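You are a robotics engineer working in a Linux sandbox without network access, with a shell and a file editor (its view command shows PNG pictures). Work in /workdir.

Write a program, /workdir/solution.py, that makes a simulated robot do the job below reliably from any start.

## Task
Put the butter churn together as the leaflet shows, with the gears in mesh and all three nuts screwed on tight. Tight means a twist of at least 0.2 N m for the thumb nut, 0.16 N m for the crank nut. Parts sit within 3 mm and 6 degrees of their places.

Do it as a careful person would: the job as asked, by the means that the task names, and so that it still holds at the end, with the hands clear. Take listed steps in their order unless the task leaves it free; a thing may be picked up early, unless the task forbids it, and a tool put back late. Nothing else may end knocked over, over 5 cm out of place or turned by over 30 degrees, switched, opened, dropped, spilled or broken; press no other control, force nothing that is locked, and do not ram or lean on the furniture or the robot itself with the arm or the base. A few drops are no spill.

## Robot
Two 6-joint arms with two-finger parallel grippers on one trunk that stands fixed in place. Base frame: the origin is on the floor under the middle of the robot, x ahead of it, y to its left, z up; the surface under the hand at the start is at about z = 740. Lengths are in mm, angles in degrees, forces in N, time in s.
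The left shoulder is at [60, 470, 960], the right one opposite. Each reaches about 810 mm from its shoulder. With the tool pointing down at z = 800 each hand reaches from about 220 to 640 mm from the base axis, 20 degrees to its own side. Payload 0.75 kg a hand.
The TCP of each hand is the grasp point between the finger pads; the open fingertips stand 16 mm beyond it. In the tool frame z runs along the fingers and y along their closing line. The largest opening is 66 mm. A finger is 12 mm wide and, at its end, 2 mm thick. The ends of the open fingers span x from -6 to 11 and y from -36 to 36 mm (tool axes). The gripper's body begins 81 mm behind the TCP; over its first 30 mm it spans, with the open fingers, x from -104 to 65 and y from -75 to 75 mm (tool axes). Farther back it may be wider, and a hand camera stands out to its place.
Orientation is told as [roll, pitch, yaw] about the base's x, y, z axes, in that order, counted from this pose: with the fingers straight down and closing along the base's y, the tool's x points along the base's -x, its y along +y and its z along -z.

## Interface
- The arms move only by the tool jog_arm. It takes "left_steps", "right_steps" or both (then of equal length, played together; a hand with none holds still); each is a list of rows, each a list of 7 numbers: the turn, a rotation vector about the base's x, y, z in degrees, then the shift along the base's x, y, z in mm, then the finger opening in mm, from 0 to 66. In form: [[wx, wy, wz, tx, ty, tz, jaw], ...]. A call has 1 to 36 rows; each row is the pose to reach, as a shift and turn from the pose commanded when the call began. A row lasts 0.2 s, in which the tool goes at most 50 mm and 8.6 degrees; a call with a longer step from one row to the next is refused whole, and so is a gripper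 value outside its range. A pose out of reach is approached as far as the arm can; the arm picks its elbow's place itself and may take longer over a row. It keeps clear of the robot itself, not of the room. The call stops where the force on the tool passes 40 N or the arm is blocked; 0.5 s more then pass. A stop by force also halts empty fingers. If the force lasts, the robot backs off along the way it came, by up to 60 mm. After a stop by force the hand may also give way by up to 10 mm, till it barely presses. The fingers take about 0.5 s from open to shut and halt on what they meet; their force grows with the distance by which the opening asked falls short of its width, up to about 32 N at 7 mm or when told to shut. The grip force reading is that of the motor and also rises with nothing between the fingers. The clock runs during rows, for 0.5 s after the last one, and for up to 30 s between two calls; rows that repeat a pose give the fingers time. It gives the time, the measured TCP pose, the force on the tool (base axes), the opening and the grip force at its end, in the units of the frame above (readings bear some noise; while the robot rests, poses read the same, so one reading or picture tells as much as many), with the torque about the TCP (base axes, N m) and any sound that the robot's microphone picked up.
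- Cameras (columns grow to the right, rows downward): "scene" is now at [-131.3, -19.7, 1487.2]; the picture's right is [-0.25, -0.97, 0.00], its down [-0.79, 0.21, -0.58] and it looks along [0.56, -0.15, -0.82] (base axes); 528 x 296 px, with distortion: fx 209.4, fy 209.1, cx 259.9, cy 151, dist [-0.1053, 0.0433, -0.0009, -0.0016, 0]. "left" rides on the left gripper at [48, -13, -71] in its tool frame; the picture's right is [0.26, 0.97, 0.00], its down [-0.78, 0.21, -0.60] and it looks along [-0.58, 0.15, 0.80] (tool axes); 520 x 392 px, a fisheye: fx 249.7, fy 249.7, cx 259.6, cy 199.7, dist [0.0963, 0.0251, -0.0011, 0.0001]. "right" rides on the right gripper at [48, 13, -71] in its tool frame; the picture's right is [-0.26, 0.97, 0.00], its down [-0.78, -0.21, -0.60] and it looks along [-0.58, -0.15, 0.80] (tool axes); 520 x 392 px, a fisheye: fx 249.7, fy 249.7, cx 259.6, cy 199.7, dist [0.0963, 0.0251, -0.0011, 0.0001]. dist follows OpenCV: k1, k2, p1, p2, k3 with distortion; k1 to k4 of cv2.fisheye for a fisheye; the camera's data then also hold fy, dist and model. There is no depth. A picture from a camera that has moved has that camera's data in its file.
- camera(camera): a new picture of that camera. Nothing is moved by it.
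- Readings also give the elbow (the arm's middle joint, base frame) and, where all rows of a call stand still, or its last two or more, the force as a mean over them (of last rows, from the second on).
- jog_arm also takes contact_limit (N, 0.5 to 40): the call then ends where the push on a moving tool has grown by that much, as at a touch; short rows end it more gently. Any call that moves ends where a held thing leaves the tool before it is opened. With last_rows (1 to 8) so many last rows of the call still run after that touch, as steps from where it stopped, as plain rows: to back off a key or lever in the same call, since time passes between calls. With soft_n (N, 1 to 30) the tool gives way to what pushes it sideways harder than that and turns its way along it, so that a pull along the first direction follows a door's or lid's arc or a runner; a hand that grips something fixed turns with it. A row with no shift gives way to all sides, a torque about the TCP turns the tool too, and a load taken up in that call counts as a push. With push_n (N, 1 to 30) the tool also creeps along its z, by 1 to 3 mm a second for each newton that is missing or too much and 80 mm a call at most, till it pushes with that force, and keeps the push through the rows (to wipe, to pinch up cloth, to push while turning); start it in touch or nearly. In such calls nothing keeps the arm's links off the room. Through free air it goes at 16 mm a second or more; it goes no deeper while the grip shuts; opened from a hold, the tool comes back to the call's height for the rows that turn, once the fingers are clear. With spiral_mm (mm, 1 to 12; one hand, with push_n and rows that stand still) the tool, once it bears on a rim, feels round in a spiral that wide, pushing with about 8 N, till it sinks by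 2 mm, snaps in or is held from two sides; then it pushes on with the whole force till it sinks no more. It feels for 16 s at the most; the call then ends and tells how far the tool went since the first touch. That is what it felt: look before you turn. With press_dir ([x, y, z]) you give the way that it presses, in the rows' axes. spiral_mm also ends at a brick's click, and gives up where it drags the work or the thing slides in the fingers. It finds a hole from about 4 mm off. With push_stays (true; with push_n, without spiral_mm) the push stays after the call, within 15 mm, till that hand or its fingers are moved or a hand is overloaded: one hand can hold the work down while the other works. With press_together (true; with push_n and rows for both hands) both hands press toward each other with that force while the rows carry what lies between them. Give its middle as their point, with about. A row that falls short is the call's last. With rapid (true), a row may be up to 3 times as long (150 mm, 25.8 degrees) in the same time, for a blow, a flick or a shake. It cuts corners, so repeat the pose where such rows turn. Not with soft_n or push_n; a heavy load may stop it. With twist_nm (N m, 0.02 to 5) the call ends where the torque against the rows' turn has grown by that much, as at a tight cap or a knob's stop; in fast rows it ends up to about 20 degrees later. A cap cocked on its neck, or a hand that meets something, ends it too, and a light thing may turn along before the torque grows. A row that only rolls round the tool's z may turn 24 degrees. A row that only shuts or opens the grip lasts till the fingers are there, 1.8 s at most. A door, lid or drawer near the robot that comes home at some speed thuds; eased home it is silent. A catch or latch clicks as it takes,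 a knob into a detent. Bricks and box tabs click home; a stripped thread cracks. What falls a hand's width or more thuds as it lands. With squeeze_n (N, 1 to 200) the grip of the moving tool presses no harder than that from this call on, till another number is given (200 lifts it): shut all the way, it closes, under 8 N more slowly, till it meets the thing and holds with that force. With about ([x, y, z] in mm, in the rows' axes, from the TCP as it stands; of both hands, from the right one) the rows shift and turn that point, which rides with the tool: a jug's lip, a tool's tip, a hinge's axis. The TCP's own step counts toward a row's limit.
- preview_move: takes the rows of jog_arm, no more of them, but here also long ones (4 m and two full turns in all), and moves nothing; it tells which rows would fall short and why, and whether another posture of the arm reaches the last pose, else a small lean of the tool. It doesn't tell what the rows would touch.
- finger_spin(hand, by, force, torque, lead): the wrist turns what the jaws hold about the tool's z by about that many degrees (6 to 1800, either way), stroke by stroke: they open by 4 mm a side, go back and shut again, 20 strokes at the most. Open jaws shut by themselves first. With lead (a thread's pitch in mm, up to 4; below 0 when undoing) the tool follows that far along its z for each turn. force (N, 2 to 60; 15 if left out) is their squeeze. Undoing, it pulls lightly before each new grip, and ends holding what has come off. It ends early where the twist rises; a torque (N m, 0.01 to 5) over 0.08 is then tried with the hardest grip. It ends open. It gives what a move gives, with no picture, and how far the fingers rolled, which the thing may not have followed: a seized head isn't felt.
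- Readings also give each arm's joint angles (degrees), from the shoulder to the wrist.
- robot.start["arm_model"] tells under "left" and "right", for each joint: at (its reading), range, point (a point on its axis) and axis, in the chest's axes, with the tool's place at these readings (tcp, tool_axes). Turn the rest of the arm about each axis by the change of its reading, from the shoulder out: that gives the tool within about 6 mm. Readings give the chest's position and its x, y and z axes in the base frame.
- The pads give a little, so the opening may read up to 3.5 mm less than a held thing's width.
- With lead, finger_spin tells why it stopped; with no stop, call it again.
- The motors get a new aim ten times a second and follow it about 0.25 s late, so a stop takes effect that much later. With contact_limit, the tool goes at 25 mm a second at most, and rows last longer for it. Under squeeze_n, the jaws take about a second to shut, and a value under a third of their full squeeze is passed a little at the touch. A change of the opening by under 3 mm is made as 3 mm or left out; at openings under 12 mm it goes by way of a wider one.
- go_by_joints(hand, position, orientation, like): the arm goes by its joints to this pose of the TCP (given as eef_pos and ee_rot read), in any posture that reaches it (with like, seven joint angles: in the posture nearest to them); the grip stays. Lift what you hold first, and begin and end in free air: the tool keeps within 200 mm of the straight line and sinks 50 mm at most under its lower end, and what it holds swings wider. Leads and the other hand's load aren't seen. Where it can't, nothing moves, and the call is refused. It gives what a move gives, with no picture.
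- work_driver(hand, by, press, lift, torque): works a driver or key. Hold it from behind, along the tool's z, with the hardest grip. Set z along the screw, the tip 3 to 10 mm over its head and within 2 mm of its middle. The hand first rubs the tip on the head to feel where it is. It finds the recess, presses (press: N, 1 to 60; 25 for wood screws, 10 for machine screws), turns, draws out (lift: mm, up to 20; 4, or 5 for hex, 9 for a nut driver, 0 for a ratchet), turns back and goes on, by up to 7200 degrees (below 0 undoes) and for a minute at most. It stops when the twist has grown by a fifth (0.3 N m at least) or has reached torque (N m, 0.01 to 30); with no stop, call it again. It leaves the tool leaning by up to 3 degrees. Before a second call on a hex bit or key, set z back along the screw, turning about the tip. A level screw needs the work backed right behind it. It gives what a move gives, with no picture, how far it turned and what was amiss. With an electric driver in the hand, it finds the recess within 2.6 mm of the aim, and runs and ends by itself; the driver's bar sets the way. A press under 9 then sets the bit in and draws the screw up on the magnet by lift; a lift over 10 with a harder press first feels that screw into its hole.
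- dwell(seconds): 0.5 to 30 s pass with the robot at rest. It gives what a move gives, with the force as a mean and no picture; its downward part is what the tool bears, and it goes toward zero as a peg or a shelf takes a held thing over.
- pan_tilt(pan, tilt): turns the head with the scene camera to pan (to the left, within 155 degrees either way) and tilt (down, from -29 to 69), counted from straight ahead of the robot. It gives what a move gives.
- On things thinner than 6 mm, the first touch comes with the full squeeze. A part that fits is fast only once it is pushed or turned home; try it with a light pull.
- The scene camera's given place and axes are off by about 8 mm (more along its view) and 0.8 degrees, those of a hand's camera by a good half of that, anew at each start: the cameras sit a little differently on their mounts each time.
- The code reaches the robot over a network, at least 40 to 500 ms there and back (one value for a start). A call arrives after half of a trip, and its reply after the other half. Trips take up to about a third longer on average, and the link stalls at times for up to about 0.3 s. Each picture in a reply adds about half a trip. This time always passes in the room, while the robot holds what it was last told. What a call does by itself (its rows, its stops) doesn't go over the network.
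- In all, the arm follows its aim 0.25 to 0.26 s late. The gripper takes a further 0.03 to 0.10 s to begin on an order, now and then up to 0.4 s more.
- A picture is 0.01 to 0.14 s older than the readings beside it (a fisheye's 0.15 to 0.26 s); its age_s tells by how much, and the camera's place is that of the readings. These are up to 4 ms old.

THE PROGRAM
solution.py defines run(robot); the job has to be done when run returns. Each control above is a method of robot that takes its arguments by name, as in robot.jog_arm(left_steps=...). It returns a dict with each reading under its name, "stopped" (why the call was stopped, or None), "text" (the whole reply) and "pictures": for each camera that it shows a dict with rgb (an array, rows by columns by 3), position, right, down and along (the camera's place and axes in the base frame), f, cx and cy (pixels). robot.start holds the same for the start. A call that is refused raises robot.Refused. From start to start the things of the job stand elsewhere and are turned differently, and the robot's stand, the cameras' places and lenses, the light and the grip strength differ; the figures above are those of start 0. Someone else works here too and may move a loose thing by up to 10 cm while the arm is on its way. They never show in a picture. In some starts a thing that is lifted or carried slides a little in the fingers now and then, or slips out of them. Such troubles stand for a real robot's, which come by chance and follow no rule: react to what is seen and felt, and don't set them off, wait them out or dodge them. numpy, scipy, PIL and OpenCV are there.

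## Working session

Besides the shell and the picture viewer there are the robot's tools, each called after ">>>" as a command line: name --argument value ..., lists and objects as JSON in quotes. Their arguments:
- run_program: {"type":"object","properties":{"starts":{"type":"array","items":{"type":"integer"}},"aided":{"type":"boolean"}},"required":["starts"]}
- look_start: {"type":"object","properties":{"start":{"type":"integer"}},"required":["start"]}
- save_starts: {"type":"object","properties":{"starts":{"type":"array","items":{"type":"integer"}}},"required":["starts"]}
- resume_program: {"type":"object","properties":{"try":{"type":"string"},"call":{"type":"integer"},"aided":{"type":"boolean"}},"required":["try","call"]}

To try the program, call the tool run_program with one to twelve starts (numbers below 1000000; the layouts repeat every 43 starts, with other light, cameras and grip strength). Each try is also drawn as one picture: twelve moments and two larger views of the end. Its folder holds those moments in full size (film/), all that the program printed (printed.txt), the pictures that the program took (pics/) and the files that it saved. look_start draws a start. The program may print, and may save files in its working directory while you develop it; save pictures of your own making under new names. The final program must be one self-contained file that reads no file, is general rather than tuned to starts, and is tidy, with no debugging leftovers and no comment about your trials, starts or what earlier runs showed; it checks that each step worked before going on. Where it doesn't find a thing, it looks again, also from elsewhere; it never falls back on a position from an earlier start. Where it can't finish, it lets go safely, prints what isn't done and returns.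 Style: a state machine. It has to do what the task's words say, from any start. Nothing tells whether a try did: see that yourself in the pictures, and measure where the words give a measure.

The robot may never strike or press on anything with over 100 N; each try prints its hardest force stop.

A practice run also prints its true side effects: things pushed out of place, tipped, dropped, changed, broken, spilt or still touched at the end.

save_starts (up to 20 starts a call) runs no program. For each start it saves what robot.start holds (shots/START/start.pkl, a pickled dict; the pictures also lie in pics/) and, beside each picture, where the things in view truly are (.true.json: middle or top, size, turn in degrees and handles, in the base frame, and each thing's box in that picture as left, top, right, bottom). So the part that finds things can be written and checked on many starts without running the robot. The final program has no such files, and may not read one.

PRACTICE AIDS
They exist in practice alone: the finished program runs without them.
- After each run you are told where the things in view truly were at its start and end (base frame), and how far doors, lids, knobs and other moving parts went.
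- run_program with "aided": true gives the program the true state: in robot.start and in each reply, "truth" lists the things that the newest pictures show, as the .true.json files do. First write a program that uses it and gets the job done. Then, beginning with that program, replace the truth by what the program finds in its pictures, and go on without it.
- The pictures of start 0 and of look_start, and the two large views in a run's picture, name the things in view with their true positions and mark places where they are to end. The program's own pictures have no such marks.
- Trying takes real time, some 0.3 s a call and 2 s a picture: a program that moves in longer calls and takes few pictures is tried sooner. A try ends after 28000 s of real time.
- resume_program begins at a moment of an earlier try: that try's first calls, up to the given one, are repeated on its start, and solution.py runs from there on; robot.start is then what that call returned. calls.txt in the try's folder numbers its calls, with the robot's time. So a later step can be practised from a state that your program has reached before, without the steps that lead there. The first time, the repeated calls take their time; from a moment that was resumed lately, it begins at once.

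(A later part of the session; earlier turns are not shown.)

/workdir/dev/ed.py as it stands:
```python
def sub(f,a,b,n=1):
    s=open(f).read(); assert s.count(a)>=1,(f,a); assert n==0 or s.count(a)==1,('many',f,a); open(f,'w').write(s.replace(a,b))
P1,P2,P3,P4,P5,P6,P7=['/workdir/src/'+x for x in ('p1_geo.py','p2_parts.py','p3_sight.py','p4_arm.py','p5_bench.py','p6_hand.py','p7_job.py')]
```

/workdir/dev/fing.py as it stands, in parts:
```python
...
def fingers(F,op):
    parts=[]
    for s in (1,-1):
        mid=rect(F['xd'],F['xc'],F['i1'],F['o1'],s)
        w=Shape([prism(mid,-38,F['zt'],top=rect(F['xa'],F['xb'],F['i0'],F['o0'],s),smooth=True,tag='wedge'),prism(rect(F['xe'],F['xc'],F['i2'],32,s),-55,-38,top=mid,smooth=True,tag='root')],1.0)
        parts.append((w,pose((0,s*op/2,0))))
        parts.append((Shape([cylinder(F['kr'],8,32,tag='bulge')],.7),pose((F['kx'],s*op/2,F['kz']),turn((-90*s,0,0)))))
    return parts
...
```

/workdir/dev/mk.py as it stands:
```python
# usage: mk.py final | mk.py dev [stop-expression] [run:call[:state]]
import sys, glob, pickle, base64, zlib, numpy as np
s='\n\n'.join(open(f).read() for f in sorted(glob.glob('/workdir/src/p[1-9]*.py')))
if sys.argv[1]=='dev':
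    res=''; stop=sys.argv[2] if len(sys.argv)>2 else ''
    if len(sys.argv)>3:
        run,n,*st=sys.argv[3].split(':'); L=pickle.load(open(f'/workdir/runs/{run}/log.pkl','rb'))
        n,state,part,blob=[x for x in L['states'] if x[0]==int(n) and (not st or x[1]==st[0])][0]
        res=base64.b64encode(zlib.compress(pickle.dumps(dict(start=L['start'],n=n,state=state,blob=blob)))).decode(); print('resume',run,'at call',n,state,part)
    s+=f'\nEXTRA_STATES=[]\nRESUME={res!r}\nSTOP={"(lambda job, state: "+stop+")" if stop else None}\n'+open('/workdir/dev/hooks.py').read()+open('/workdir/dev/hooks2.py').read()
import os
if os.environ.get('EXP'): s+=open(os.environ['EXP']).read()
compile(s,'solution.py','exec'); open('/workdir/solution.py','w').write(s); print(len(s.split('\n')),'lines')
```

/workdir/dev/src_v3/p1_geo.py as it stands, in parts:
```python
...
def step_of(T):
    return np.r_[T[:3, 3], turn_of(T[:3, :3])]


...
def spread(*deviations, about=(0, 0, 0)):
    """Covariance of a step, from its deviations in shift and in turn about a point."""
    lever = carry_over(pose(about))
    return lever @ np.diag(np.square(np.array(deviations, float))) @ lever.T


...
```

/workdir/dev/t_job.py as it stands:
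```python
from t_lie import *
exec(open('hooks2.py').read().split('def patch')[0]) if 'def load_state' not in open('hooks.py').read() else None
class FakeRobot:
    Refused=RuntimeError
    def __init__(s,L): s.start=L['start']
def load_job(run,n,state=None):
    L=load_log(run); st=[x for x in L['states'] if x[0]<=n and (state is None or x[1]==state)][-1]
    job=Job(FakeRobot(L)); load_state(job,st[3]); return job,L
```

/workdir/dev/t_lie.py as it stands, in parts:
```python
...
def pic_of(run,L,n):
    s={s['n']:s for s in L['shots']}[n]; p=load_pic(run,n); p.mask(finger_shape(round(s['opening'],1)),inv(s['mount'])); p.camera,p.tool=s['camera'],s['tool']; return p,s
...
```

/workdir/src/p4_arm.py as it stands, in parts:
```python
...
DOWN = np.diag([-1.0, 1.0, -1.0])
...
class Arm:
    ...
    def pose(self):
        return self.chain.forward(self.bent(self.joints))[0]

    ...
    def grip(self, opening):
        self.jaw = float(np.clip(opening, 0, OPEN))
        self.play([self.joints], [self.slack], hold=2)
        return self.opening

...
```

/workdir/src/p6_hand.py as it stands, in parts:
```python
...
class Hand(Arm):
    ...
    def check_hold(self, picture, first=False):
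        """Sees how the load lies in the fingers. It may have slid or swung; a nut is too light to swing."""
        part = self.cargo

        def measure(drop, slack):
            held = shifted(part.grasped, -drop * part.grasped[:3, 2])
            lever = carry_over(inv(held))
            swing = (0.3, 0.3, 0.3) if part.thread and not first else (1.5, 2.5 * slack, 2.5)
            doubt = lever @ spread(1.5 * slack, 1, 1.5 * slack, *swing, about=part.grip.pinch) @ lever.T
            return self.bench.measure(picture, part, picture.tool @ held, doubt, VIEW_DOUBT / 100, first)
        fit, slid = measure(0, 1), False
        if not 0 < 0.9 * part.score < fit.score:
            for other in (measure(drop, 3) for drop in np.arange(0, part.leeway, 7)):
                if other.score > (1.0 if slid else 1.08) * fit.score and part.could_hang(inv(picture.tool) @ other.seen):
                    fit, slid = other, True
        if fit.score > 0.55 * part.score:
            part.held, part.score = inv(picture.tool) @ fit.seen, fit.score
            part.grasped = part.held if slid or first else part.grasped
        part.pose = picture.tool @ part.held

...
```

>>> run_program --starts '[45,46,58,59,60,61,62,86,87,91]' --aided true

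```text
start 45: the program ran to its end; ended at 1366 s after 745 calls; force stops 0; side effects: none; picture: runs/036_start45/film.png
truly, at the start (base frame, mm): churn frame middle [523.0, 40.0, 814.0], turned -90.0 degrees; churn jar middle [591.0, 201.0, 796.0], turned -90.0 degrees; churn paddle middle [589.0, 448.0, 817.0], turned -90.0 degrees; churn lid middle [589.0, 334.0, 759.0], turned -90.0 degrees; churn bridge middle [578.0, -180.0, 768.0], turned -90.0 degrees; small gear middle [538.0, -112.0, 754.0], turned -90.0 degrees; large gear middle [456.0, -128.0, 760.0], turned -90.0 degrees; crank middle [421.0, -377.0, 757.0], turned 158.0 degrees; thumb nut middle [679.0, -383.0, 754.0], turned -98.0 degrees; thumb nut middle [505.0, -310.0, 753.0], turned -2.0 degrees; crank nut middle [498.0, -230.0, 755.0], turned -90.0 degrees; enamel tray middle [517.0, -210.0, 747.0], turned -90.0 degrees; enamel tray middle [589.0, 320.0, 750.0], turned -90.0 degrees
truly, at the end (base frame, mm): churn frame middle [292.0, -49.0, 814.0], turned -98.0 degrees; churn jar middle [293.0, -49.0, 802.0], turned -117.0 degrees; churn paddle middle [293.0, -49.0, 829.0], turned -152.0 degrees; churn lid middle [293.0, -49.0, 859.0], turned -138.0 degrees; churn bridge middle [283.0, -47.0, 895.0], turned -98.0 degrees; small gear middle [293.0, -50.0, 890.0], turned -153.0 degrees; large gear middle [251.0, -42.0, 895.0], turned -90.0 degrees; crank middle [251.0, -45.0, 919.0], turned -90.0 degrees; thumb nut middle [323.0, 11.0, 888.0], turned 127.0 degrees; thumb nut middle [305.0, -115.0, 888.0], turned -163.0 degrees; crank nut middle [250.0, -42.0, 919.0], turned -114.0 degrees; enamel tray middle [589.0, 320.0, 750.0], turned -90.0 degrees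; enamel tray middle [518.0, -210.0, 747.0], turned -90.0 degrees; coffee jug middle [627.0, 700.0, 975.0], turned 0.0 degrees
truly, parts that move: radio tuning knob turns from 0 (shut) to 270 (open) degrees: 0 at the start, 0 to 0 on the way, 0 at the end; radio volume knob turns from 0 (shut) to 270 (open) degrees: 0 at the start, 0 to 0 on the way, 0 at the end
The churn is put together. calls 745 cpu 271 MB 162

start 46: the program ran to its end; ended at 1208 s after 657 calls; force stops 0; side effects: none; picture: runs/036_start46/film.png
truly, at the start (base frame, mm): churn frame middle [523.0, 90.0, 814.0], turned -90.0 degrees; churn jar middle [591.0, 251.0, 796.0], turned -90.0 degrees; churn paddle middle [543.0, 533.0, 817.0], turned -136.0 degrees; churn lid middle [589.0, 384.0, 759.0], turned -90.0 degrees; churn bridge middle [578.0, -130.0, 768.0], turned -90.0 degrees; small gear middle [538.0, -62.0, 754.0], turned -90.0 degrees; large gear middle [456.0, -78.0, 760.0], turned -90.0 degrees; crank middle [433.0, -208.0, 763.0], turned -90.0 degrees; thumb nut middle [510.0, -310.0, 747.0], turned 169.0 degrees; thumb nut middle [551.0, -240.0, 753.0], turned -176.0 degrees; crank nut middle [492.0, -252.0, 755.0], turned 68.0 degrees; enamel tray middle [518.0, -160.0, 747.0], turned -90.0 degrees; enamel tray middle [589.0, 370.0, 750.0], turned -90.0 degrees; butter churn leaflet middle [748.0, 90.0, 873.0], turned -90.0 degrees
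truly, at the end (base frame, mm): churn frame middle [287.0, -43.0, 814.0], turned -100.0 degrees; churn jar middle [286.0, -44.0, 802.0], turned -151.0 degrees; churn paddle middle [286.0, -44.0, 829.0], turned 148.0 degrees; churn lid middle [286.0, -44.0, 859.0], turned -141.0 degrees; churn bridge middle [277.0, -42.0, 895.0], turned -100.0 degrees; small gear middle [286.0, -44.0, 890.0], turned -115.0 degrees; large gear middle [245.0, -36.0, 895.0], turned -96.0 degrees; crank middle [245.0, -39.0, 919.0], turned -95.0 degrees; thumb nut middle [319.0, 16.0, 888.0], turned 46.0 degrees; thumb nut middle [297.0, -110.0, 888.0], turned 47.0 degrees; crank nut middle [245.0, -37.0, 919.0], turned 44.0 degrees; enamel tray middle [588.0, 370.0, 750.0], turned -90.0 degrees; enamel tray middle [518.0, -160.0, 747.0], turned -90.0 degrees
truly, parts that move: radio tuning knob turns from 0 (shut) to 270 (open) degrees: 0 at the start, 0 to 0 on the way, 0 at the end; radio volume knob turns from 0 (shut) to 270 (open) degrees: 0 at the start, 0 to 0 on the way, 0 at the end
The churn is put together. calls 657 cpu 222 MB 150

start 58: the program ran to its end; ended at 1320 s after 670 calls; force stops 0; side effects: none; picture: runs/036_start58/film.png
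truly, at the start (base frame, mm): churn frame middle [523.0, -60.0, 814.0], turned -90.0 degrees; churn jar middle [562.0, 147.0, 796.0], turned -92.0 degrees; churn paddle middle [568.0, 394.0, 817.0], turned -92.0 degrees; churn lid middle [564.0, 280.0, 759.0], turned -92.0 degrees; churn bridge middle [578.0, -280.0, 768.0], turned -90.0 degrees; small gear middle [455.0, -292.0, 754.0], turned 158.0 degrees; large gear middle [456.0, -228.0, 760.0], turned -90.0 degrees; crank middle [294.0, -324.0, 757.0], turned 64.0 degrees; thumb nut middle [647.0, -459.0, 747.0], turned 2.0 degrees; thumb nut middle [456.0, -350.0, 753.0], turned -171.0 degrees; crank nut middle [494.0, -395.0, 755.0], turned -74.0 degrees; enamel tray middle [518.0, -310.0, 747.0], turned -90.0 degrees; enamel tray middle [564.0, 266.0, 750.0], turned -92.0 degrees; butter churn leaflet middle [748.0, -60.0, 873.0], turned -90.0 degrees
truly, at the end (base frame, mm): churn frame middle [296.0, -55.0, 814.0], turned -90.0 degrees; churn jar middle [296.0, -55.0, 802.0], turned -117.0 degrees; churn paddle middle [296.0, -56.0, 829.0], turned -144.0 degrees; churn lid middle [296.0, -55.0, 859.0], turned -136.0 degrees; churn bridge middle [286.0, -55.0, 895.0], turned -90.0 degrees; small gear middle [296.0, -56.0, 890.0], turned 126.0 degrees; large gear middle [254.0, -55.0, 895.0], turned -81.0 degrees; crank middle [254.0, -51.0, 919.0], turned 99.0 degrees; thumb nut middle [318.0, 9.0, 888.0], turned 27.0 degrees; thumb nut middle [317.0, -119.0, 888.0], turned 82.0 degrees; crank nut middle [254.0, -55.0, 919.0], turned -83.0 degrees; enamel tray middle [518.0, -310.0, 747.0], turned -90.0 degrees; coffee jug middle [627.0, 600.0, 975.0], turned 0.0 degrees; enamel tray middle [563.0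, 266.0, 750.0], turned -92.0 degrees; radio tuning knob middle [749.0, 541.0, 956.0], turned to 0.0 degrees (shut 0.0, open 270.0)
truly, parts that move: radio tuning knob turns from 0 (shut) to 270 (open) degrees: 0 at the start, 0 to 0 on the way, 0 at the end; radio volume knob turns from 0 (shut) to 270 (open) degrees: 0 at the start, 0 to 0 on the way, 0 at the end
pick: the first thumb nut is not where it was
The churn is put together. calls 670 cpu 216 MB 147

start 59: the program ran to its end; ended at 1076 s after 564 calls; force stops 0; side effects: none; picture: runs/036_start59/film.png
truly, at the start (base frame, mm): churn frame middle [522.0, -18.0, 814.0], turned -91.0 degrees; churn jar middle [591.0, 151.0, 796.0], turned -90.0 degrees; churn paddle middle [566.0, 420.0, 817.0], turned 134.0 degrees; churn lid middle [589.0, 284.0, 759.0], turned -90.0 degrees; churn bridge middle [578.0, -230.0, 768.0], turned -90.0 degrees; small gear middle [538.0, -162.0, 754.0], turned -90.0 degrees; large gear middle [456.0, -178.0, 760.0], turned -90.0 degrees; crank middle [433.0, -308.0, 763.0], turned -90.0 degrees; thumb nut middle [593.0, -358.0, 753.0], turned -90.0 degrees; thumb nut middle [528.0, -358.0, 753.0], turned -90.0 degrees; crank nut middle [498.0, -280.0, 755.0], turned -90.0 degrees; enamel tray middle [518.0, -260.0, 747.0], turned -90.0 degrees; enamel tray middle [589.0, 270.0, 750.0], turned -90.0 degrees; butter churn leaflet middle [748.0, -10.0, 873.0], turned -90.0 degrees
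truly, at the end (base frame, mm): churn frame middle [291.0, -46.0, 814.0], turned -96.0 degrees; churn jar middle [291.0, -48.0, 802.0], turned -118.0 degrees; churn paddle middle [291.0, -47.0, 829.0], turned 73.0 degrees; churn lid middle [291.0, -48.0, 859.0], turned -137.0 degrees; churn bridge middle [281.0, -45.0, 895.0], turned -96.0 degrees; small gear middle [493.0, -111.0, 748.0], turned 17.0 degrees; large gear middle [456.0, -178.0, 760.0], turned -90.0 degrees; crank middle [433.0, -308.0, 763.0], turned -90.0 degrees; thumb nut middle [319.0, 15.0, 888.0], turned -115.0 degrees; thumb nut middle [305.0, -112.0, 888.0], turned -163.0 degrees; crank nut middle [498.0, -280.0, 755.0], turned -90.0 degrees; enamel tray middle [518.0, -260.0, 747.0], turned -90.0 degrees; butter churn leaflet middle [748.0, -10.0, 873.0], turned -90.0 degrees; coffee jug middle [627.0, 650.0, 975.0], turned 0.0 degrees; enamel tray middle [589.0, 270.0, 750.0], turned -90.0 degrees
truly, parts that move: radio tuning knob turns from 0 (shut) to 270 (open) degrees: 0 at the start, 0 to 0 on the way, 0 at the end; radio volume knob turns from 0 (shut) to 270 (open) degrees: 0 at the start, 0 to 0 on the way, 0 at the end
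put_on: the small gear slipped out of the right hand
pick: the small gear is not where it was
pick: the small gear is not where it was
pick: the small gear is not where it was
pick: the small gear is not where it was calls 564 cpu 226 MB 161

start 60: the program ran to its end; ended at 1156 s after 661 calls; force stops 0; side effects: none; picture: runs/036_start60/film.png
truly, at the start (base frame, mm): churn frame middle [521.0, 38.0, 814.0], turned -91.0 degrees; churn jar middle [572.0, 246.0, 796.0], turned -91.0 degrees; churn paddle middle [531.0, 488.0, 817.0], turned 175.0 degrees; churn lid middle [571.0, 379.0, 759.0], turned -91.0 degrees; churn bridge middle [578.0, -180.0, 768.0], turned -90.0 degrees; small gear middle [538.0, -112.0, 754.0], turned -90.0 degrees; large gear middle [456.0, -128.0, 760.0], turned -90.0 degrees; crank middle [286.0, -226.0, 757.0], turned 91.0 degrees; thumb nut middle [619.0, -303.0, 753.0], turned -33.0 degrees; thumb nut middle [483.0, -323.0, 753.0], turned 125.0 degrees; crank nut middle [498.0, -230.0, 755.0], turned -90.0 degrees; enamel tray middle [518.0, -210.0, 747.0], turned -90.0 degrees; enamel tray middle [571.0, 365.0, 750.0], turned -91.0 degrees; butter churn leaflet middle [748.0, 40.0, 873.0], turned -90.0 degrees
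truly, at the end (base frame, mm): churn frame middle [290.0, -43.0, 814.0], turned -100.0 degrees; churn jar middle [291.0, -44.0, 802.0], turned -123.0 degrees; churn paddle middle [291.0, -43.0, 829.0], turned 114.0 degrees; churn lid middle [291.0, -43.0, 859.0], turned -141.0 degrees; churn bridge middle [280.0, -41.0, 895.0], turned -100.0 degrees; large gear middle [249.0, -35.0, 895.0], turned -88.0 degrees; crank middle [246.0, -36.0, 919.0], turned -178.0 degrees; thumb nut middle [322.0, 17.0, 888.0], turned -64.0 degrees; thumb nut middle [301.0, -109.0, 888.0], turned -68.0 degrees; crank nut middle [248.0, -35.0, 919.0], turned -61.0 degrees; enamel tray middle [571.0, 365.0, 750.0], turned -91.0 degrees; enamel tray middle [518.0, -210.0, 747.0], turned -90.0 degrees; coffee jug middle [627.0, 700.0, 975.0], turned 0.0 degrees
truly, parts that move: radio tuning knob turns from 0 (shut) to 270 (open) degrees: 0 at the start, 0 to 0 on the way, 0 at the end; radio volume knob turns from 0 (shut) to 270 (open) degrees: 0 at the start, 0 to 0 on the way, 0 at the end
The churn is put together. calls 661 cpu 220 MB 150

start 61: the program ran to its end; ended at 1366 s after 742 calls; force stops 0; side effects: none; picture: runs/036_start61/film.png
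truly, at the start (base frame, mm): churn frame middle [523.0, 40.0, 814.0], turned -90.0 degrees; churn jar middle [591.0, 201.0, 796.0], turned -90.0 degrees; churn paddle middle [624.0, 483.0, 817.0], turned 176.0 degrees; churn lid middle [589.0, 334.0, 759.0], turned -90.0 degrees; churn bridge middle [578.0, -180.0, 768.0], turned -90.0 degrees; small gear middle [538.0, -112.0, 754.0], turned -90.0 degrees; large gear middle [456.0, -128.0, 760.0], turned -90.0 degrees; crank middle [298.0, -234.0, 757.0], turned -108.0 degrees; thumb nut middle [593.0, -308.0, 753.0], turned -90.0 degrees; thumb nut middle [480.0, -226.0, 753.0], turned -88.0 degrees; crank nut middle [482.0, -287.0, 755.0], turned -112.0 degrees; enamel tray middle [518.0, -210.0, 747.0], turned -90.0 degrees
truly, at the end (base frame, mm): churn frame middle [289.0, -38.0, 814.0], turned -101.0 degrees; churn jar middle [289.0, -38.0, 802.0], turned -124.0 degrees; churn paddle middle [289.0, -37.0, 829.0], turned 102.0 degrees; churn lid middle [289.0, -38.0, 859.0], turned -146.0 degrees; churn bridge middle [279.0, -36.0, 895.0], turned -101.0 degrees; small gear middle [290.0, -37.0, 890.0], turned 12.0 degrees; large gear middle [248.0, -29.0, 895.0], turned -97.0 degrees; crank middle [249.0, -26.0, 919.0], turned 83.0 degrees; thumb nut middle [322.0, 21.0, 888.0], turned 53.0 degrees; thumb nut middle [299.0, -105.0, 888.0], turned 141.0 degrees; crank nut middle [247.0, -29.0, 919.0], turned -65.0 degrees; enamel tray middle [518.0, -210.0, 747.0], turned -90.0 degrees; enamel tray middle [589.0, 320.0, 750.0], turned -90.0 degrees; coffee jug middle [627.0, 700.0, 975.0], turned 0.0 degrees
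truly, parts that move: radio tuning knob turns from 0 (shut) to 270 (open) degrees: 0 at the start, 0 to 0 on the way, 0 at the end
put_on: the thread of the crank nut did not take
put_on: the thread of the crank nut did not take
The churn is put together. calls 742 cpu 240 MB 150

start 62: the program ran to its end; ended at 1237 s after 702 calls; force stops 0; side effects: none; picture: runs/036_start62/film.png
truly, at the start (base frame, mm): churn frame middle [523.0, 40.0, 814.0], turned -90.0 degrees; churn jar middle [591.0, 201.0, 796.0], turned -90.0 degrees; churn paddle middle [593.0, 472.0, 817.0], turned -82.0 degrees; churn lid middle [589.0, 334.0, 759.0], turned -90.0 degrees; churn bridge middle [578.0, -180.0, 768.0], turned -90.0 degrees; small gear middle [538.0, -112.0, 754.0], turned -90.0 degrees; large gear middle [456.0, -128.0, 760.0], turned -90.0 degrees; crank middle [279.0, -237.0, 757.0], turned -69.0 degrees; thumb nut middle [621.0, -313.0, 753.0], turned -174.0 degrees; thumb nut middle [528.0, -308.0, 753.0], turned -90.0 degrees; crank nut middle [497.0, -250.0, 755.0], turned -107.0 degrees; enamel tray middle [589.0, 320.0, 750.0], turned -90.0 degrees; enamel tray middle [518.0, -210.0, 747.0], turned -90.0 degrees; butter churn leaflet middle [748.0, 40.0, 873.0], turned -90.0 degrees
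truly, at the end (base frame, mm): churn frame middle [294.0, -44.0, 814.0], turned -100.0 degrees; churn jar middle [294.0, -44.0, 802.0], turned -142.0 degrees; churn paddle middle [295.0, -45.0, 829.0], turned -145.0 degrees; churn lid middle [294.0, -44.0, 859.0], turned -135.0 degrees; churn bridge middle [285.0, -42.0, 895.0], turned -100.0 degrees; large gear middle [253.0, -37.0, 895.0], turned -94.0 degrees; crank middle [256.0, -37.0, 919.0], turned -4.0 degrees; thumb nut middle [305.0, -111.0, 888.0], turned 97.0 degrees; thumb nut middle [327.0, 15.0, 888.0], turned -166.0 degrees; crank nut middle [253.0, -37.0, 919.0], turned -99.0 degrees; enamel tray middle [518.0, -210.0, 747.0], turned -90.0 degrees; enamel tray middle [589.0, 320.0, 750.0], turned -90.0 degrees; coffee jug middle [627.0, 700.0, 975.0], turned 0.0 degrees
truly, parts that move: radio tuning knob turns from 0 (shut) to 270 (open) degrees: 0 at the start, 0 to 0 on the way, 0 at the end; radio volume knob turns from 0 (shut) to 270 (open) degrees: 0 at the start, 0 to 0 on the way, 0 at the end
The churn is put together. calls 702 cpu 210 MB 148

start 86: the program ran to its end; ended at 1391 s after 664 calls; force stops 0; side effects: none; picture: runs/036_start86/film.png
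truly, at the start (base frame, mm): churn frame middle [523.0, -60.0, 814.0], turned -90.0 degrees; churn jar middle [591.0, 101.0, 796.0], turned -90.0 degrees; churn paddle middle [589.0, 348.0, 817.0], turned -90.0 degrees; churn lid middle [589.0, 234.0, 759.0], turned -90.0 degrees; churn bridge middle [578.0, -280.0, 768.0], turned -90.0 degrees; small gear middle [538.0, -212.0, 754.0], turned -90.0 degrees; large gear middle [456.0, -228.0, 760.0], turned -90.0 degrees; crank middle [263.0, -429.0, 757.0], turned 99.0 degrees; thumb nut middle [593.0, -408.0, 753.0], turned -90.0 degrees; thumb nut middle [547.0, -394.0, 753.0], turned 178.0 degrees; crank nut middle [445.0, -313.0, 755.0], turned 26.0 degrees; enamel tray middle [518.0, -310.0, 747.0], turned -90.0 degrees; enamel tray middle [589.0, 220.0, 750.0], turned -90.0 degrees; butter churn leaflet middle [748.0, -60.0, 873.0], turned -90.0 degrees
truly, at the end (base frame, mm): churn frame middle [304.0, -57.0, 814.0], turned -92.0 degrees; churn jar middle [306.0, -57.0, 802.0], turned -125.0 degrees; churn paddle middle [306.0, -57.0, 829.0], turned -140.0 degrees; churn lid middle [306.0, -57.0, 859.0], turned -132.0 degrees; churn bridge middle [295.0, -56.0, 895.0], turned -92.0 degrees; small gear middle [306.0, -57.0, 890.0], turned -140.0 degrees; large gear middle [262.0, -55.0, 895.0], turned -72.0 degrees; crank middle [261.0, -52.0, 919.0], turned 108.0 degrees; thumb nut middle [328.0, 7.0, 888.0], turned -109.0 degrees; thumb nut middle [324.0, -121.0, 888.0], turned 78.0 degrees; crank nut middle [262.0, -55.0, 919.0], turned 22.0 degrees; enamel tray middle [518.0, -310.0, 747.0], turned -90.0 degrees; coffee jug middle [627.0, 600.0, 975.0], turned 0.0 degrees; enamel tray middle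 [589.0, 220.0, 750.0], turned -90.0 degrees; radio tuning knob middle [749.0, 541.0, 956.0], turned to 0.0 degrees (shut 0.0, open 270.0)
truly, parts that move: radio tuning knob turns from 0 (shut) to 270 (open) degrees: 0 at the start, 0 to 0 on the way, 0 at the end; radio volume knob turns from 0 (shut) to 270 (open) degrees: 0 at the start, 0 to 0 on the way, 0 at the end
The churn is put together. calls 664 cpu 213 MB 150

start 87: the program ran to its end; ended at 1430 s after 716 calls; force stops 0; side effects: none; picture: runs/036_start87/film.png
truly, at the start (base frame, mm): churn frame middle [523.0, 40.0, 814.0], turned -90.0 degrees; churn jar middle [574.0, 249.0, 796.0], turned -93.0 degrees; churn paddle middle [542.0, 495.0, 817.0], turned -16.0 degrees; churn lid middle [579.0, 382.0, 759.0], turned -93.0 degrees; churn bridge middle [578.0, -180.0, 768.0], turned -90.0 degrees; small gear middle [538.0, -112.0, 754.0], turned -90.0 degrees; large gear middle [456.0, -128.0, 760.0], turned -90.0 degrees; crank middle [295.0, -279.0, 757.0], turned -155.0 degrees; thumb nut middle [619.0, -298.0, 753.0], turned 31.0 degrees; thumb nut middle [569.0, -300.0, 753.0], turned -85.0 degrees; crank nut middle [501.0, -221.0, 755.0], turned -45.0 degrees; coffee jug middle [627.0, 700.0, 975.0], turned 0.0 degrees; tablet dish middle [490.0, 895.0, 910.0], turned 180.0 degrees; enamel tray middle [518.0, -210.0, 747.0], turned -90.0 degrees; radio volume knob middle [749.0, 688.0, 956.0], turned to 0.0 degrees (shut 0.0, open 270.0); radio tuning knob middle [749.0, 641.0, 956.0], turned to 0.0 degrees (shut 0.0, open 270.0)
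truly, at the end (base frame, mm): churn frame middle [280.0, -50.0, 814.0], turned -97.0 degrees; churn jar middle [281.0, -51.0, 802.0], turned -136.0 degrees; churn paddle middle [281.0, -51.0, 829.0], turned -89.0 degrees; churn lid middle [281.0, -50.0, 859.0], turned -149.0 degrees; churn bridge middle [271.0, -49.0, 895.0], turned -97.0 degrees; small gear middle [281.0, -51.0, 890.0], turned -89.0 degrees; large gear middle [239.0, -45.0, 895.0], turned -90.0 degrees; crank middle [239.0, -49.0, 919.0], turned -90.0 degrees; thumb nut middle [310.0, 10.0, 888.0], turned 1.0 degrees; thumb nut middle [293.0, -117.0, 888.0], turned 145.0 degrees; crank nut middle [238.0, -45.0, 919.0], turned -59.0 degrees; enamel tray middle [518.0, -210.0, 747.0], turned -90.0 degrees; enamel tray middle [577.0, 368.0, 750.0], turned -94.0 degrees; coffee jug middle [627.0, 700.0, 975.0], turned 0.0 degrees
truly, parts that move: radio volume knob turns from 0 (shut) to 270 (open) degrees: 0 at the start, 0 to 0 on the way, 0 at the end; radio tuning knob turns from 0 (shut) to 270 (open) degrees: 0 at the start, 0 to 0 on the way, 0 at the end
pick: the first thumb nut is not where it was
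The churn is put together. calls 716 cpu 222 MB 153

start 91: the program ran to its end; ended at 1430 s after 709 calls; force stops 0; side effects: none; picture: runs/036_start91/film.png
truly, at the start (base frame, mm): churn frame middle [523.0, 40.0, 814.0], turned -90.0 degrees; churn jar middle [591.0, 201.0, 796.0], turned -90.0 degrees; churn paddle middle [558.0, 442.0, 817.0], turned -4.0 degrees; churn lid middle [589.0, 334.0, 759.0], turned -90.0 degrees; churn bridge middle [578.0, -180.0, 768.0], turned -90.0 degrees; small gear middle [538.0, -112.0, 754.0], turned -90.0 degrees; large gear middle [456.0, -128.0, 760.0], turned -90.0 degrees; crank middle [433.0, -258.0, 763.0], turned -90.0 degrees; thumb nut middle [595.0, -294.0, 753.0], turned -84.0 degrees; thumb nut middle [496.0, -276.0, 753.0], turned -24.0 degrees; crank nut middle [499.0, -320.0, 755.0], turned -96.0 degrees; enamel tray middle [518.0, -210.0, 747.0], turned -90.0 degrees; enamel tray middle [589.0, 320.0, 750.0], turned -90.0 degrees
truly, at the end (base frame, mm): churn frame middle [293.0, -41.0, 814.0], turned -100.0 degrees; churn jar middle [295.0, -42.0, 802.0], turned -135.0 degrees; churn paddle middle [294.0, -42.0, 829.0], turned -71.0 degrees; churn lid middle [295.0, -42.0, 859.0], turned -140.0 degrees; churn bridge middle [284.0, -39.0, 895.0], turned -100.0 degrees; small gear middle [294.0, -41.0, 890.0], turned 19.0 degrees; large gear middle [252.0, -34.0, 895.0], turned -101.0 degrees; crank middle [252.0, -37.0, 919.0], turned -100.0 degrees; thumb nut middle [304.0, -108.0, 888.0], turned -177.0 degrees; thumb nut middle [326.0, 18.0, 888.0], turned -104.0 degrees; crank nut middle [252.0, -34.0, 919.0], turned -125.0 degrees; enamel tray middle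 [518.0, -210.0, 747.0], turned -90.0 degrees; enamel tray middle [589.0, 320.0, 750.0], turned -90.0 degrees; coffee jug middle [627.0, 700.0, 975.0], turned 0.0 degrees
truly, parts that move: radio tuning knob turns from 0 (shut) to 270 (open) degrees: 0 at the start, 0 to 0 on the way, 0 at the end
pick: the crank nut is not where it was
The churn is put together. calls 709 cpu 222 MB 154
```

```bash
cd /workdir/runs; awk '/find small gear/{f=1} f' 036_start59/out.txt | cut -c1-160 | grep -v "see frame\|see bridge\|see paddle\|slide  gap" | head -60; cd ../dev; python3 t_bias.py 036
```

```text
== 505 find small gear t=968.7 real=1545
  507 see small gear 0.58/484/1.09 by [-0.8 -1.   0.5 -0.  -0.   0.4] err [ 2.8 -0.3  0.5] 0.0
  507 see large gear 0.77/581/1.41 by [-1.   0.5  0.4 -0.   0.1 -0.4] err [2.9 0.  0.4] -0.4
  507 see crank nut 0.83/223/2.47 by [-0.7 -0.8  0.1 -0.1  0.1  3.5] err [ 2.7 -0.3  0.1]
== 507 pick small gear t=972.6 real=1547
  grasp right small gear at [ 541. -162.  746.] cost 0.0 lean 0 tip 11.3 open 36 world 0 j [ 3. 72. -2.] room 7.8 stretch 574
  509 see small gear 0.60/476/1.31 by [-0.6  1.   0.4  0.  -0.2 -0.1] err [2.2 0.6 0.4] -0.1
  511 see small gear 0.66/435/1.59 by [ 0.   0.4  0.5  0.  -0.1  0.2] err [2.2 1.  0.9] 0.1
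  516 clasp small gear 18.2 (17.9) force 24.2
  518 see small gear* 0.76/302/1.82 by [ 0.3  0.   0.1 -0.2 -0.6  0.3] err [2.3 1.5 0.2] 0.3
  518 see small gear* 0.77/302/1.83 by [ 0.3  0.   0.1 -0.2 -0.6  0.3] err [2.3 1.5 0.2] 0.3
== 518 put_on small gear t=987.8 real=1558
  seat (0.9,-0.7,140.7 yaw -9.9 tilt 0.0) held [ -3.4  -0.  -28.8  -0.   -0.4 -32.6]
  519 !! stopped in row 18 (right hand): the held thing left the tool; the commanded pose is now the measured one ['heard: thud', 'stopped in row 18 (right hand
put_on: the small gear slipped out of the right hand
== 519 recover small gear t=993.1 real=1561
== 524 aim small gear t=1001.5 real=1565
== 527 find small gear t=1005.5 real=1568
  529 see small gear 0.00/0/0.00 BAD by [-0. -0.  0.  0.  0.  0.] err [-202.7   64.4    0. ] -17.0 tilt 180
529 discover small gear [ 381 -142  760] t95 err [-111.8  -31.3   20.4] 40.5 tilt 180
== 529 pick small gear t=1007.8 real=1571
  grasp right small gear at [ 381. -142.  760.] cost 17.5 lean 100 tip 11.3 open 27.9 world 16 j [ 19.  61. -53.] room -4.0 stretch 492
  533 see small gear 0.21/432/0.00 BAD by [  0.3 -24.8  -7.1  -9.9   3.9  -2.6] err [-101.9  -41.2   -1.3] -43.9 tilt 180
pick: the small gear is not where it was
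== 533 recover small gear t=1016.2 real=1578
== 535 aim small gear t=1020.4 real=1579
== 541 find small gear t=1028.0 real=1584
  543 see small gear 0.21/426/0.00 BAD by [  0.8 -20.4 -11.9   0.4   0.6   3.8] err [-104.8  -45.4    2.9] 44.7 tilt 180
  543 see large gear 0.67/900/1.03 by [ 1.4 -0.6 -0.9 -0.   0.   0.4] err [ 4.3 -0.6 -0.9] 0.0
  543 see crank 0.54/399/1.14 by [-0.1 -0.4  0.1  0.  -0.1 -0.1] err [ 3.3 -1.1  0.1] 0.2
  543 see crank nut 0.85/226/1.97 by [ 2.4 -1.8 -1.2 -0.1 -0.2 -0.6] err [ 5.4 -1.7 -1.2]
543 discover small gear [ 476 -127  760] t76 err [-17.1 -15.9  20.4] 32.7 tilt 180 | crank - | crank nut -
== 543 pick small gear t=1031.2 real=1593
  grasp right small gear at [ 476. -127.  760.] cost 6.5 lean 60 tip 11.3 open 36 world 21 j [-19.  73. -30.] room 9.3 stretch 563
  545 see small gear 0.28/358/0.00 BAD by [-2.5  6.9 -3.  14.7 11.9 -0.5] err [-19.7 -20.5  26.4] 31.8 tilt 180
pick: the small gear is not where it was
== 545 recover small gear t=1039.5 real=1598
== 547 aim small gear t=1043.6 real=1599
== 551 find small gear t=1048.9 real=1603
  553 see small gear 0.49/418/0.92 by [ -7.9  -6.7   8.7   7.7 -17.8   1.5] err [-6.8 -7.5 22.4] 20.1 tilt 180
  553 see small gear 0.41/456/0.54 by [-0.  -0.5  3.4  0.1 -1.1 -0.1] err [-5.4 -2.2 23.9] -4.8 tilt 180
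  553 see large gear 0.62/883/1.28 by [-1.2 -0.1 -0.8  0.1  0.1 -0.2] err [ 3.1 -0.7 -0.8] -0.2
  553 see crank nut 0.74/225/2.07 by [-2.1  0.7 -0.2 -0.1 -0.   0.4] err [ 3.2 -1.4 -0.2]
553 discover small gear [ 495 -112  740] err [ 2.3 -0.9  0. ] -10.1 tilt 180
== 553 pick small gear t=1052.3 real=1606
  grasp right small gear at [ 495. -112.  740.] cost 2.5 lean 0 tip 11.3 open 36 world 0 j [  3.  70. -47.] room 3.9 stretch 566
  555 see small gear 0.38/483/0.00 BAD by [ 0.5  1.8  0.6  0.1 -0.  -1.4] err [2.6 1.  0.6] -11.5 tilt 180
pick: the small gear is not where it was
== 555 recover small gear t=1057.9 real=1611
== 557 aim small gear t=1062.0 real=1613
== 560 find small gear t=1066.0 real=1616
  562 see small gear 0.54/485/1.10 by [ 0.7  0.6  1.2  0.1 -0.1  3.7] err [ 2.9 -0.3  1.2] -6.3 tilt 180
  562 see large gear 0.66/860/1.38 by [-0.7  0.1  0.5  0.   0.2  0.2] err [ 2.4 -0.6  0.5] -0.0
  562 see crank nut 0.73/225/2.05 by [-0.8  0.7  1.3 -0.1 -0.   2. ] err [ 2.3 -0.7  1.3]
== 562 pick small gear t=1069.6 real=1619
  grasp right small gear at [ 496. -111.  740.] cost 3.9 lean 0 tip 11.3 open 36 world 0 j [  3.  70. -47.] room 4.6 stretch 567
  564 see small gear 0.34/481/0.00 BAD by [-0.3  1.1  1.1  0.1  0.1 -3.2] err [2.4 0.7 1.1] -9.5 tilt 180
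pick: the small gear is not where it was
== 564 recover small gear t=1075.9 real=1626
jar               9 median [-0.4  0.4  0.4] mad [0.1 0.6 0.4] end gap [-2.6 -1.2 -0. ] pecks [0.  1.3 4. ]
paddle            10 median [-0.8  0.8  0.1] mad [0.9 0.7 0.9] end gap [-2.1 -0.8  1. ] pecks [0.5 1.  1. ]
lid               10 median [-0.65  0.05 -0.1 ] mad [0.6 0.4 1.4] end gap [-0.8  0.5  2.2] pecks [0.5 1.1 2. ]
bridge            10 median [-1.2   0.25  1.25] mad [0.4 0.7 0.3] end gap [-0.9  0.2  1.3] pecks [0.  1.2 3. ]
first thumb nut   10 median [-0.35 -0.   -0.45] mad [0.5 0.5 0.4] end gap [-7.7 -7.4 -6.8] pecks [0. 0. 0.]
second thumb nut  10 median [-0.05  0.25  0.35] mad [0.8 0.4 0.4] end gap [-7.9 -7.  -6.8] pecks [0.  0.2 2. ]
small gear        9 median [-0.7  0.2 -0.2] mad [0.6 0.3 0.6] end gap [-2.7 -0.5 -0.1] pecks [ 0.   4.6 15. ]
large gear        9 median [-1.2  0.7  1.7] mad [1.2 1.  1.3] end gap [-2.9 -1.3 -0.4] pecks [0. 1. 1.]
crank             9 median [-0.2  0.4 -0.1] mad [0.1 0.6 0.4] end gap [-0.3 -0.2  0.1] pecks [0. 0. 0.]
crank nut         11 median [-0.5  0.   0.8] mad [0.3 0.6 0.6] end gap [-7.1 -6.1 -3.4] pecks [0. 7. 7.]
```

```bash
cd /workdir/runs; awk '/pick crank nut/{f=1} /screw crank nut/{f=0} f' 036_start61/out.txt | cut -c1-150 | grep -v "slide  gap" | awk '!(/see crank nut\*/ && $1==p){print} /see crank nut\*/{p=$1}' | head -80
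```

```text
== 553 pick crank nut t=995.4 real=1561
  grasp right crank nut at [ 480. -290.  746.] cost 0.0 lean 0 tip 7.5 open 40 world 0 j [-1. 50.  3.] room 17.2 stretch 458
  555 see crank nut 0.93/222/2.59 by [-0.   0.4  2.6  0.   0.  -0.1] err [-1.6 -2.5  2.6]
  557 see crank nut 0.95/222/2.50 by [ 0.3  0.   0.6 -0.1  0.4 -0. ] err [-1.2 -2.4  3.2]
  561 clasp crank nut 25.0 (24.7) force 25.4
  563 see crank nut* 0.94/139/2.41 by [ 0.4  0.2 -0.2 -0.3  1.2  0. ] err [-1.4 -1.9  2.8]
== 563 put_on crank nut t=1008.2 real=1570
  seat (-42.6,1.4,170.2 yaw -146.7 tilt 0.0) held [  0.8   0.  -23.3   0.2   0.8 -20.9]
  566 see crank nut* 0.67/144/1.23 by [ 0.3  0.3 -1.3  0.1  0.2  0. ] err [-0.3 -2.3  1.1] tilt 2
  566 see large gear 0.64/525/1.48 by [-0.1  0.1  1.6  0.   0.1  0.5] err [ 0.1 -2.2  1.3] -0.4
  568 see crank nut* 0.67/144/1.22 by [ 0.3  0.3 -1.3  0.1  0.2  0. ] err [ 0.2 -2.   0.9] tilt 2
  568 see large gear 0.63/548/1.47 by [ 0.1  0.   1.6 -0.   0.1 -0.5] err [ 0.2 -2.2  1.3] -0.9
  571 see crank nut* 0.72/144/1.43 by [ 0.2  0.2 -0.9  0.   0.2  0. ] err [ 0.3 -1.8  1.2] tilt 2
  571 see large gear 0.62/482/1.44 by [0.4 0.1 1.5 0.  0.  0. ] err [ 0.6 -2.1  1.2] -0.8
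  572 dip [  0.2  -0.3 -11.5] gap [ 0.7 -0.2 -5.1  1.1 -0.1 -0. ] F [ -5. -12.   5.] []
  573 see crank nut* 0.57/152/1.08 by [ 2.1  0.9 -3.3  0.1  0.3  0. ] err [-0.7 -3.4 -2.6]
  573 see large gear 0.62/438/1.46 by [-0.4  0.6  1.4 -0.   0.  -0.3] err [ 0.3 -1.5  1.1] -0.1
  574 peck [1.6 1.5 0. ] gap [-0.7 -1.4 -3.4  0.2  0.8 -0.4] F [-4. -8.  4.] []
  575 see crank nut* 0.55/152/0.00 BAD by [ 2.3  0.9 -3.6  0.1  0.3  0. ] err [-1.2 -3.2 -2.4]
  575 see large gear 0.60/403/1.40 by [-0.2  0.   1.7 -0.   0.  -0.2] err [ 0.1 -1.4  1.4] -0.3
  576 peck [-0.6 -1.1  0. ] gap [-0.1  0.1 -2.9  0.6  0.6 -0.6] F [-3. -6.  4.] []
  577 see crank nut* 0.57/152/0.98 by [ 2.2  0.9 -3.3  0.1  0.3  0. ] err [-0.8 -3.6 -2.2]
  577 see large gear 0.63/415/1.42 by [-0.3 -0.   1.7  0.   0.   0.1] err [-0.2 -1.4  1.4] -0.2
  578 peck [-0.3  0.1  0. ] gap [-0.4 -0.4 -2.8  0.7  0.7 -0.4] F [-1. -2.  5.] []
  579 see crank nut* 0.62/154/1.03 by [ 2.3  0.9 -3.6  0.1  0.3  0. ] err [-0.9 -3.1 -2.5]
  579 see large gear 0.61/413/1.38 by [ 0.1 -0.1  1.7 -0.1 -0.1 -0.2] err [-0.1 -1.5  1.4] -0.4
  580 peck [-0.2 -0.2  0. ] gap [-0.6  0.  -2.6  0.6  0.7 -0.7] F [-4. -7.  3.] []
  581 see crank nut* 0.61/149/1.01 by [ 2.4  1.  -3.5  0.1  0.3  0. ] err [-1.6 -3.6 -2.4]
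  581 see large gear 0.63/413/1.44 by [ 0.1  0.   1.7  0.  -0.   0.2] err [ 0.  -1.5  1.4] -0.2
  582 peck [-0.4  0.1  0. ] gap [ 0.6 -0.4 -2.5  0.6  0.3 -0.4] F [-3. -5.  5.] []
  583 see crank nut* 0.56/149/0.99 by [ 2.3  1.1 -3.5  0.1  0.3  0. ] err [-1.5 -3.2 -2.6]
  583 see large gear 0.59/423/1.37 by [-0.1  0.1  1.5 -0.1 -0.   0. ] err [-0.1 -1.3  1.2] -0.2
  584 peck [ 0.4 -0.1  0. ] gap [-0.1 -0.4 -2.8  0.4  0.4 -0.4] F [-3. -6.  4.] []
  585 see crank nut* 0.56/151/0.99 by [ 2.3  0.9 -3.5  0.1  0.3  0. ] err [-1.  -3.7 -2.6]
  585 see large gear 0.62/413/1.40 by [-0.1 -0.   1.3 -0.1 -0.1  0.1] err [-0.1 -1.3  1. ] -0.0
  586 peck [-0.1 -0.5  0. ] gap [-0.6  0.1 -2.8  0.6  0.4 -0.2] F [-1. -2.  5.] []
  587 roll 313 j5 157 twist -0.119 dz 0.10 open 25.0 
  588 see crank nut* 0.74/141/1.83 by [ 0.5  0.2 -0.2 -0.1  0.3  0. ] err [-0.1 -2.1  0.8]
  588 see large gear 0.65/412/1.48 by [ 0.2 -0.1  1.4  0.  -0.  -0.6] err [ 0.1 -1.5  1.1] -0.6
  589 roll -312 j5 -154 twist 0.110 dz 0.01 open 25.0 
put_on: the thread of the crank nut did not take
== 589 recover crank nut t=1068.4 real=1647
== 591 put_on crank nut t=1072.0 real=1651
  seat (-42.6,1.4,170.2 yaw -146.7 tilt 0.0) held [  1.3   0.1 -23.5   0.1   1.1 -20.9]
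  594 see crank nut* 0.54/150/0.00 BAD by [ 2.2  1.  -3.3  0.1  0.3  0. ] err [-1.  -3.  -1.8]
  594 see large gear 0.66/548/1.49 by [-0.2 -0.   1.7  0.1  0.1  0.3] err [-0.1 -1.5  1.4] -0.3
  597 see crank nut* 0.61/149/1.07 by [ 2.2  1.  -3.3  0.1  0.3  0. ] err [-1.6 -3.8 -1.8]
  597 see large gear 0.63/519/1.46 by [ 0.1 -0.3  1.6  0.   0.1 -0.1] err [-0.1 -1.8  1.3] -0.4
  600 see crank nut* 0.58/148/1.18 by [ 1.9  0.9 -2.9  0.1  0.4  0. ] err [-0.7 -3.4 -1.9]
  600 see large gear 0.59/503/1.39 by [ 0.1  0.4  1.5 -0.1  0.   0.3] err [ 0.  -1.4  1.2] -0.0
  601 dip [  0.7   1.  -10.5] gap [-0.6 -1.8 -3.4  0.7 -0.5  0.2] F [-1. -1.  3.] []
  602 see crank nut* 0.56/149/0.98 by [ 2.   0.8 -3.   0.1  0.3  0. ] err [-1.4 -3.6 -1.9]
  602 see large gear 0.61/418/1.39 by [ 0.1  0.   2.  -0.1 -0.1 -0.3] err [ 0.1 -1.4  1.7] -0.4
  603 peck [-0.4 -1.4  0. ] gap [ 1.6  1.2 -2.4  1.7 -1.1 -0.3] F [-4. -8.  1.] []
  604 see crank nut* 0.44/141/0.00 BAD by [ 1.5  0.3 -0.2 -0.   0.3 -0. ] err [-0.3 -2.8  0.4]
  604 see large gear 0.64/437/1.46 by [-0.1  0.3  1.3 -0.   0.1  0. ] err [ 1.  -2.1  1. ] -0.3
  605 peck [1.4 1.2 0. ] gap [-0.4 -0.8 -3.2  1.1 -0.3 -0.3] F [-4. -6.  0.] []
  606 see crank nut* 0.46/140/0.00 BAD by [ 1.8  0.4 -0.6 -0.1  0.2 -0. ] err [-0.4 -2.8  0.2]
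  606 see large gear 0.60/417/1.39 by [-0.2 -0.1  1.3 -0.  -0.   0.1] err [ 0.8 -2.2  1. ] -0.2
  607 peck [-0.5 -0.7  0. ] gap [-0.7 -0.3 -3.5  1.2 -0.5 -0.1] F [-1. -1.  3.] []
  608 see crank nut* 0.47/140/0.00 BAD by [ 1.7  0.4 -0.6 -0.   0.2 -0. ] err [-0.4 -2.3  0.4]
  608 see large gear 0.61/425/1.37 by [ 0.1  0.1  1.8 -0.   0.  -0.3] err [ 0.9 -2.1  1.5] -0.6
  609 peck [-0.4 -0.2  0. ] gap [ 1.7  0.9 -3.   1.6 -0.8 -0.6] F [-4. -5.  2.] []
  610 see crank nut* 0.49/140/0.00 BAD by [ 2.   0.6 -0.6 -0.1  0.2 -0. ] err [-0.7 -2.7  0.4]
  610 see large gear 0.62/443/1.45 by [-0.2  0.4  2.   0.   0.1 -0.3] err [ 0.8 -1.7  1.7] -0.8
  611 peck [1.2 1.  0. ] gap [-0.6 -1.1 -3.1  1.  -0.2 -0.9] F [-1. -2.  1.] []
  612 see crank nut* 0.55/151/0.00 BAD by [ 3.5  1.3 -3.9  0.1  0.4  0. ] err [-1.7 -3.7 -2.6]
  612 see large gear 0.61/411/1.42 by [-0.2 -0.1  1.8  0.   0.  -0. ] err [ 0.6 -1.8  1.5] -0.9
  613 peck [-0.7 -0.9  0. ] gap [ 1.1  0.7 -2.8  1.6 -0.8 -0.9] F [-4. -6.  2.] []
  614 see crank nut* 0.50/139/0.00 BAD by [ 2.   0.7  0.  -0.   0.3 -0. ] err [-0.5 -2.3  0.8]
  614 see large gear 0.67/434/1.51 by [-0.   0.2  1.6 -0.   0.1  0. ] err [ 0.6 -1.6  1.3] -0.8
  615 peck [0.9 0.8 0. ] gap [-1.3 -1.  -3.4  1.  -0.2 -1. ] F [-2. -3.  2.] []
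  616 roll 313 j5 157 twist -0.129 dz -0.50 open 24.7 
  617 see crank nut* 0.73/137/1.86 by [ 1.8  0.7 -0.1 -0.1  0.2  0. ] err [ 0.2 -2.5  1.5] tilt 2
  617 see large gear 0.63/386/1.47 by [ 0.  -0.1  0.2 -0.1 -0.  -0.7] err [ 0.6 -1.7 -0.1] -1.5
  618 roll -312 j5 -154 twist 0.096 dz 0.32 open 24.7 
put_on: the thread of the crank nut did not take
== 618 recover crank nut t=1126.2 real=1731
== 620 set_aside crank nut t=1129.6 real=1734
  spot (440.0,-120.0,741.0 yaw 30.0 tilt 0.0) tool lean 1 joints [43. 47. 76. -1. 56. -5.] 11s
```

```bash
cd /workdir/dev; cat > e1.py <<'EOF'
from ed import *
sub(P6, '''        """Sees how the load lies in the fingers. It may have slid or swung; a nut is too light to swing."""
''', '''        """Sees how the load lies in the fingers. It may have slid or swung; a nut, once lifted, can only slide straight down."""
''')
sub(P6, '''            swing = (0.3, 0.3, 0.3) if part.thread and not first else (1.5, 2.5 * slack, 2.5)
            doubt = lever @ spread(1.5 * slack, 1, 1.5 * slack, *swing, about=part.grip.pinch) @ lever.T
''', '''            play = (0.3, 0.3, slack, 0.3, 0.3, 0.3) if part.thread and not first else (1.5 * slack, 1, 1.5 * slack, 1.5, 2.5 * slack, 2.5)
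            doubt = lever @ spread(*play, about=part.grip.pinch) @ lever.T
''')
EOF
python3 e1.py; python3 mk.py dev; cat > t_h.py <<'EOF'
from t_job import *
for run,n0,n1 in (('036_start61',563,617),('035_start46',584,589),('035_start58',561,569)):
    job,L=load_job(run,n0,'put_on'); h=job.hand; part=h.cargo; print(np.round(step_of(pose(axes=DOWN)@part.held),1),part.score)
    for n in [s['n'] for s in L['shots'] if n0<s['n']<=n1][::2]:
        p,s=pic_of(run,L,n); h.check_hold(p); print(n,np.round(step_of(pose(axes=DOWN)@part.held),1),round(part.score,2))
EOF
python3 t_h.py; cd ../runs; for r in 036_*; do echo $r $(awk '/put_on small gear/{f=1} /inspect small gear/{f=0} f' $r/out.txt | grep -c peck); done
```

```text
2277 lines
[  0.8   0.  -23.3   0.2   0.8 -20.9] 2.4071125725826095
566 [  0.8   0.  -23.3   0.2   0.8 -20.9] 2.41
571 [  0.9   0.2 -23.9   0.2   1.1 -20.9] 1.46
575 [  0.9   0.2 -23.9   0.2   1.1 -20.9] 1.46
579 [  0.9   0.2 -23.9   0.2   1.1 -20.9] 1.46
583 [  0.9   0.2 -23.9   0.2   1.1 -20.9] 1.46
588 [  1.1   0.1 -23.2   0.1   1.  -20.9] 1.78
597 [  1.1   0.1 -23.2   0.1   1.  -20.9] 1.78
602 [  1.1   0.1 -23.2   0.1   1.  -20.9] 1.78
606 [  1.1   0.1 -23.2   0.1   1.  -20.9] 1.78
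610 [  1.1   0.1 -23.2   0.1   1.  -20.9] 1.78
614 [  1.1   0.1 -23.2   0.1   1.  -20.9] 1.78
[ -0.7  -0.  -23.1  -0.3   1.8 -26.9] 2.657217477801001
587 [ -0.7  -0.  -23.1  -0.3   1.8 -26.9] 2.66
[ -0.2   0.1 -23.1   0.5   1.3  -7.9] 2.2299203850906926
564 [ -0.3   0.1 -23.4   0.4   1.4  -7.9] 1.66
569 [ -0.3   0.1 -23.2   0.5   1.4  -7.9] 1.37
036_start45 2
036_start46 0
036_start58 0
036_start59 0
036_start60 0
036_start61 0
036_start62 0
036_start86 1
036_start87 0
036_start91 15
```

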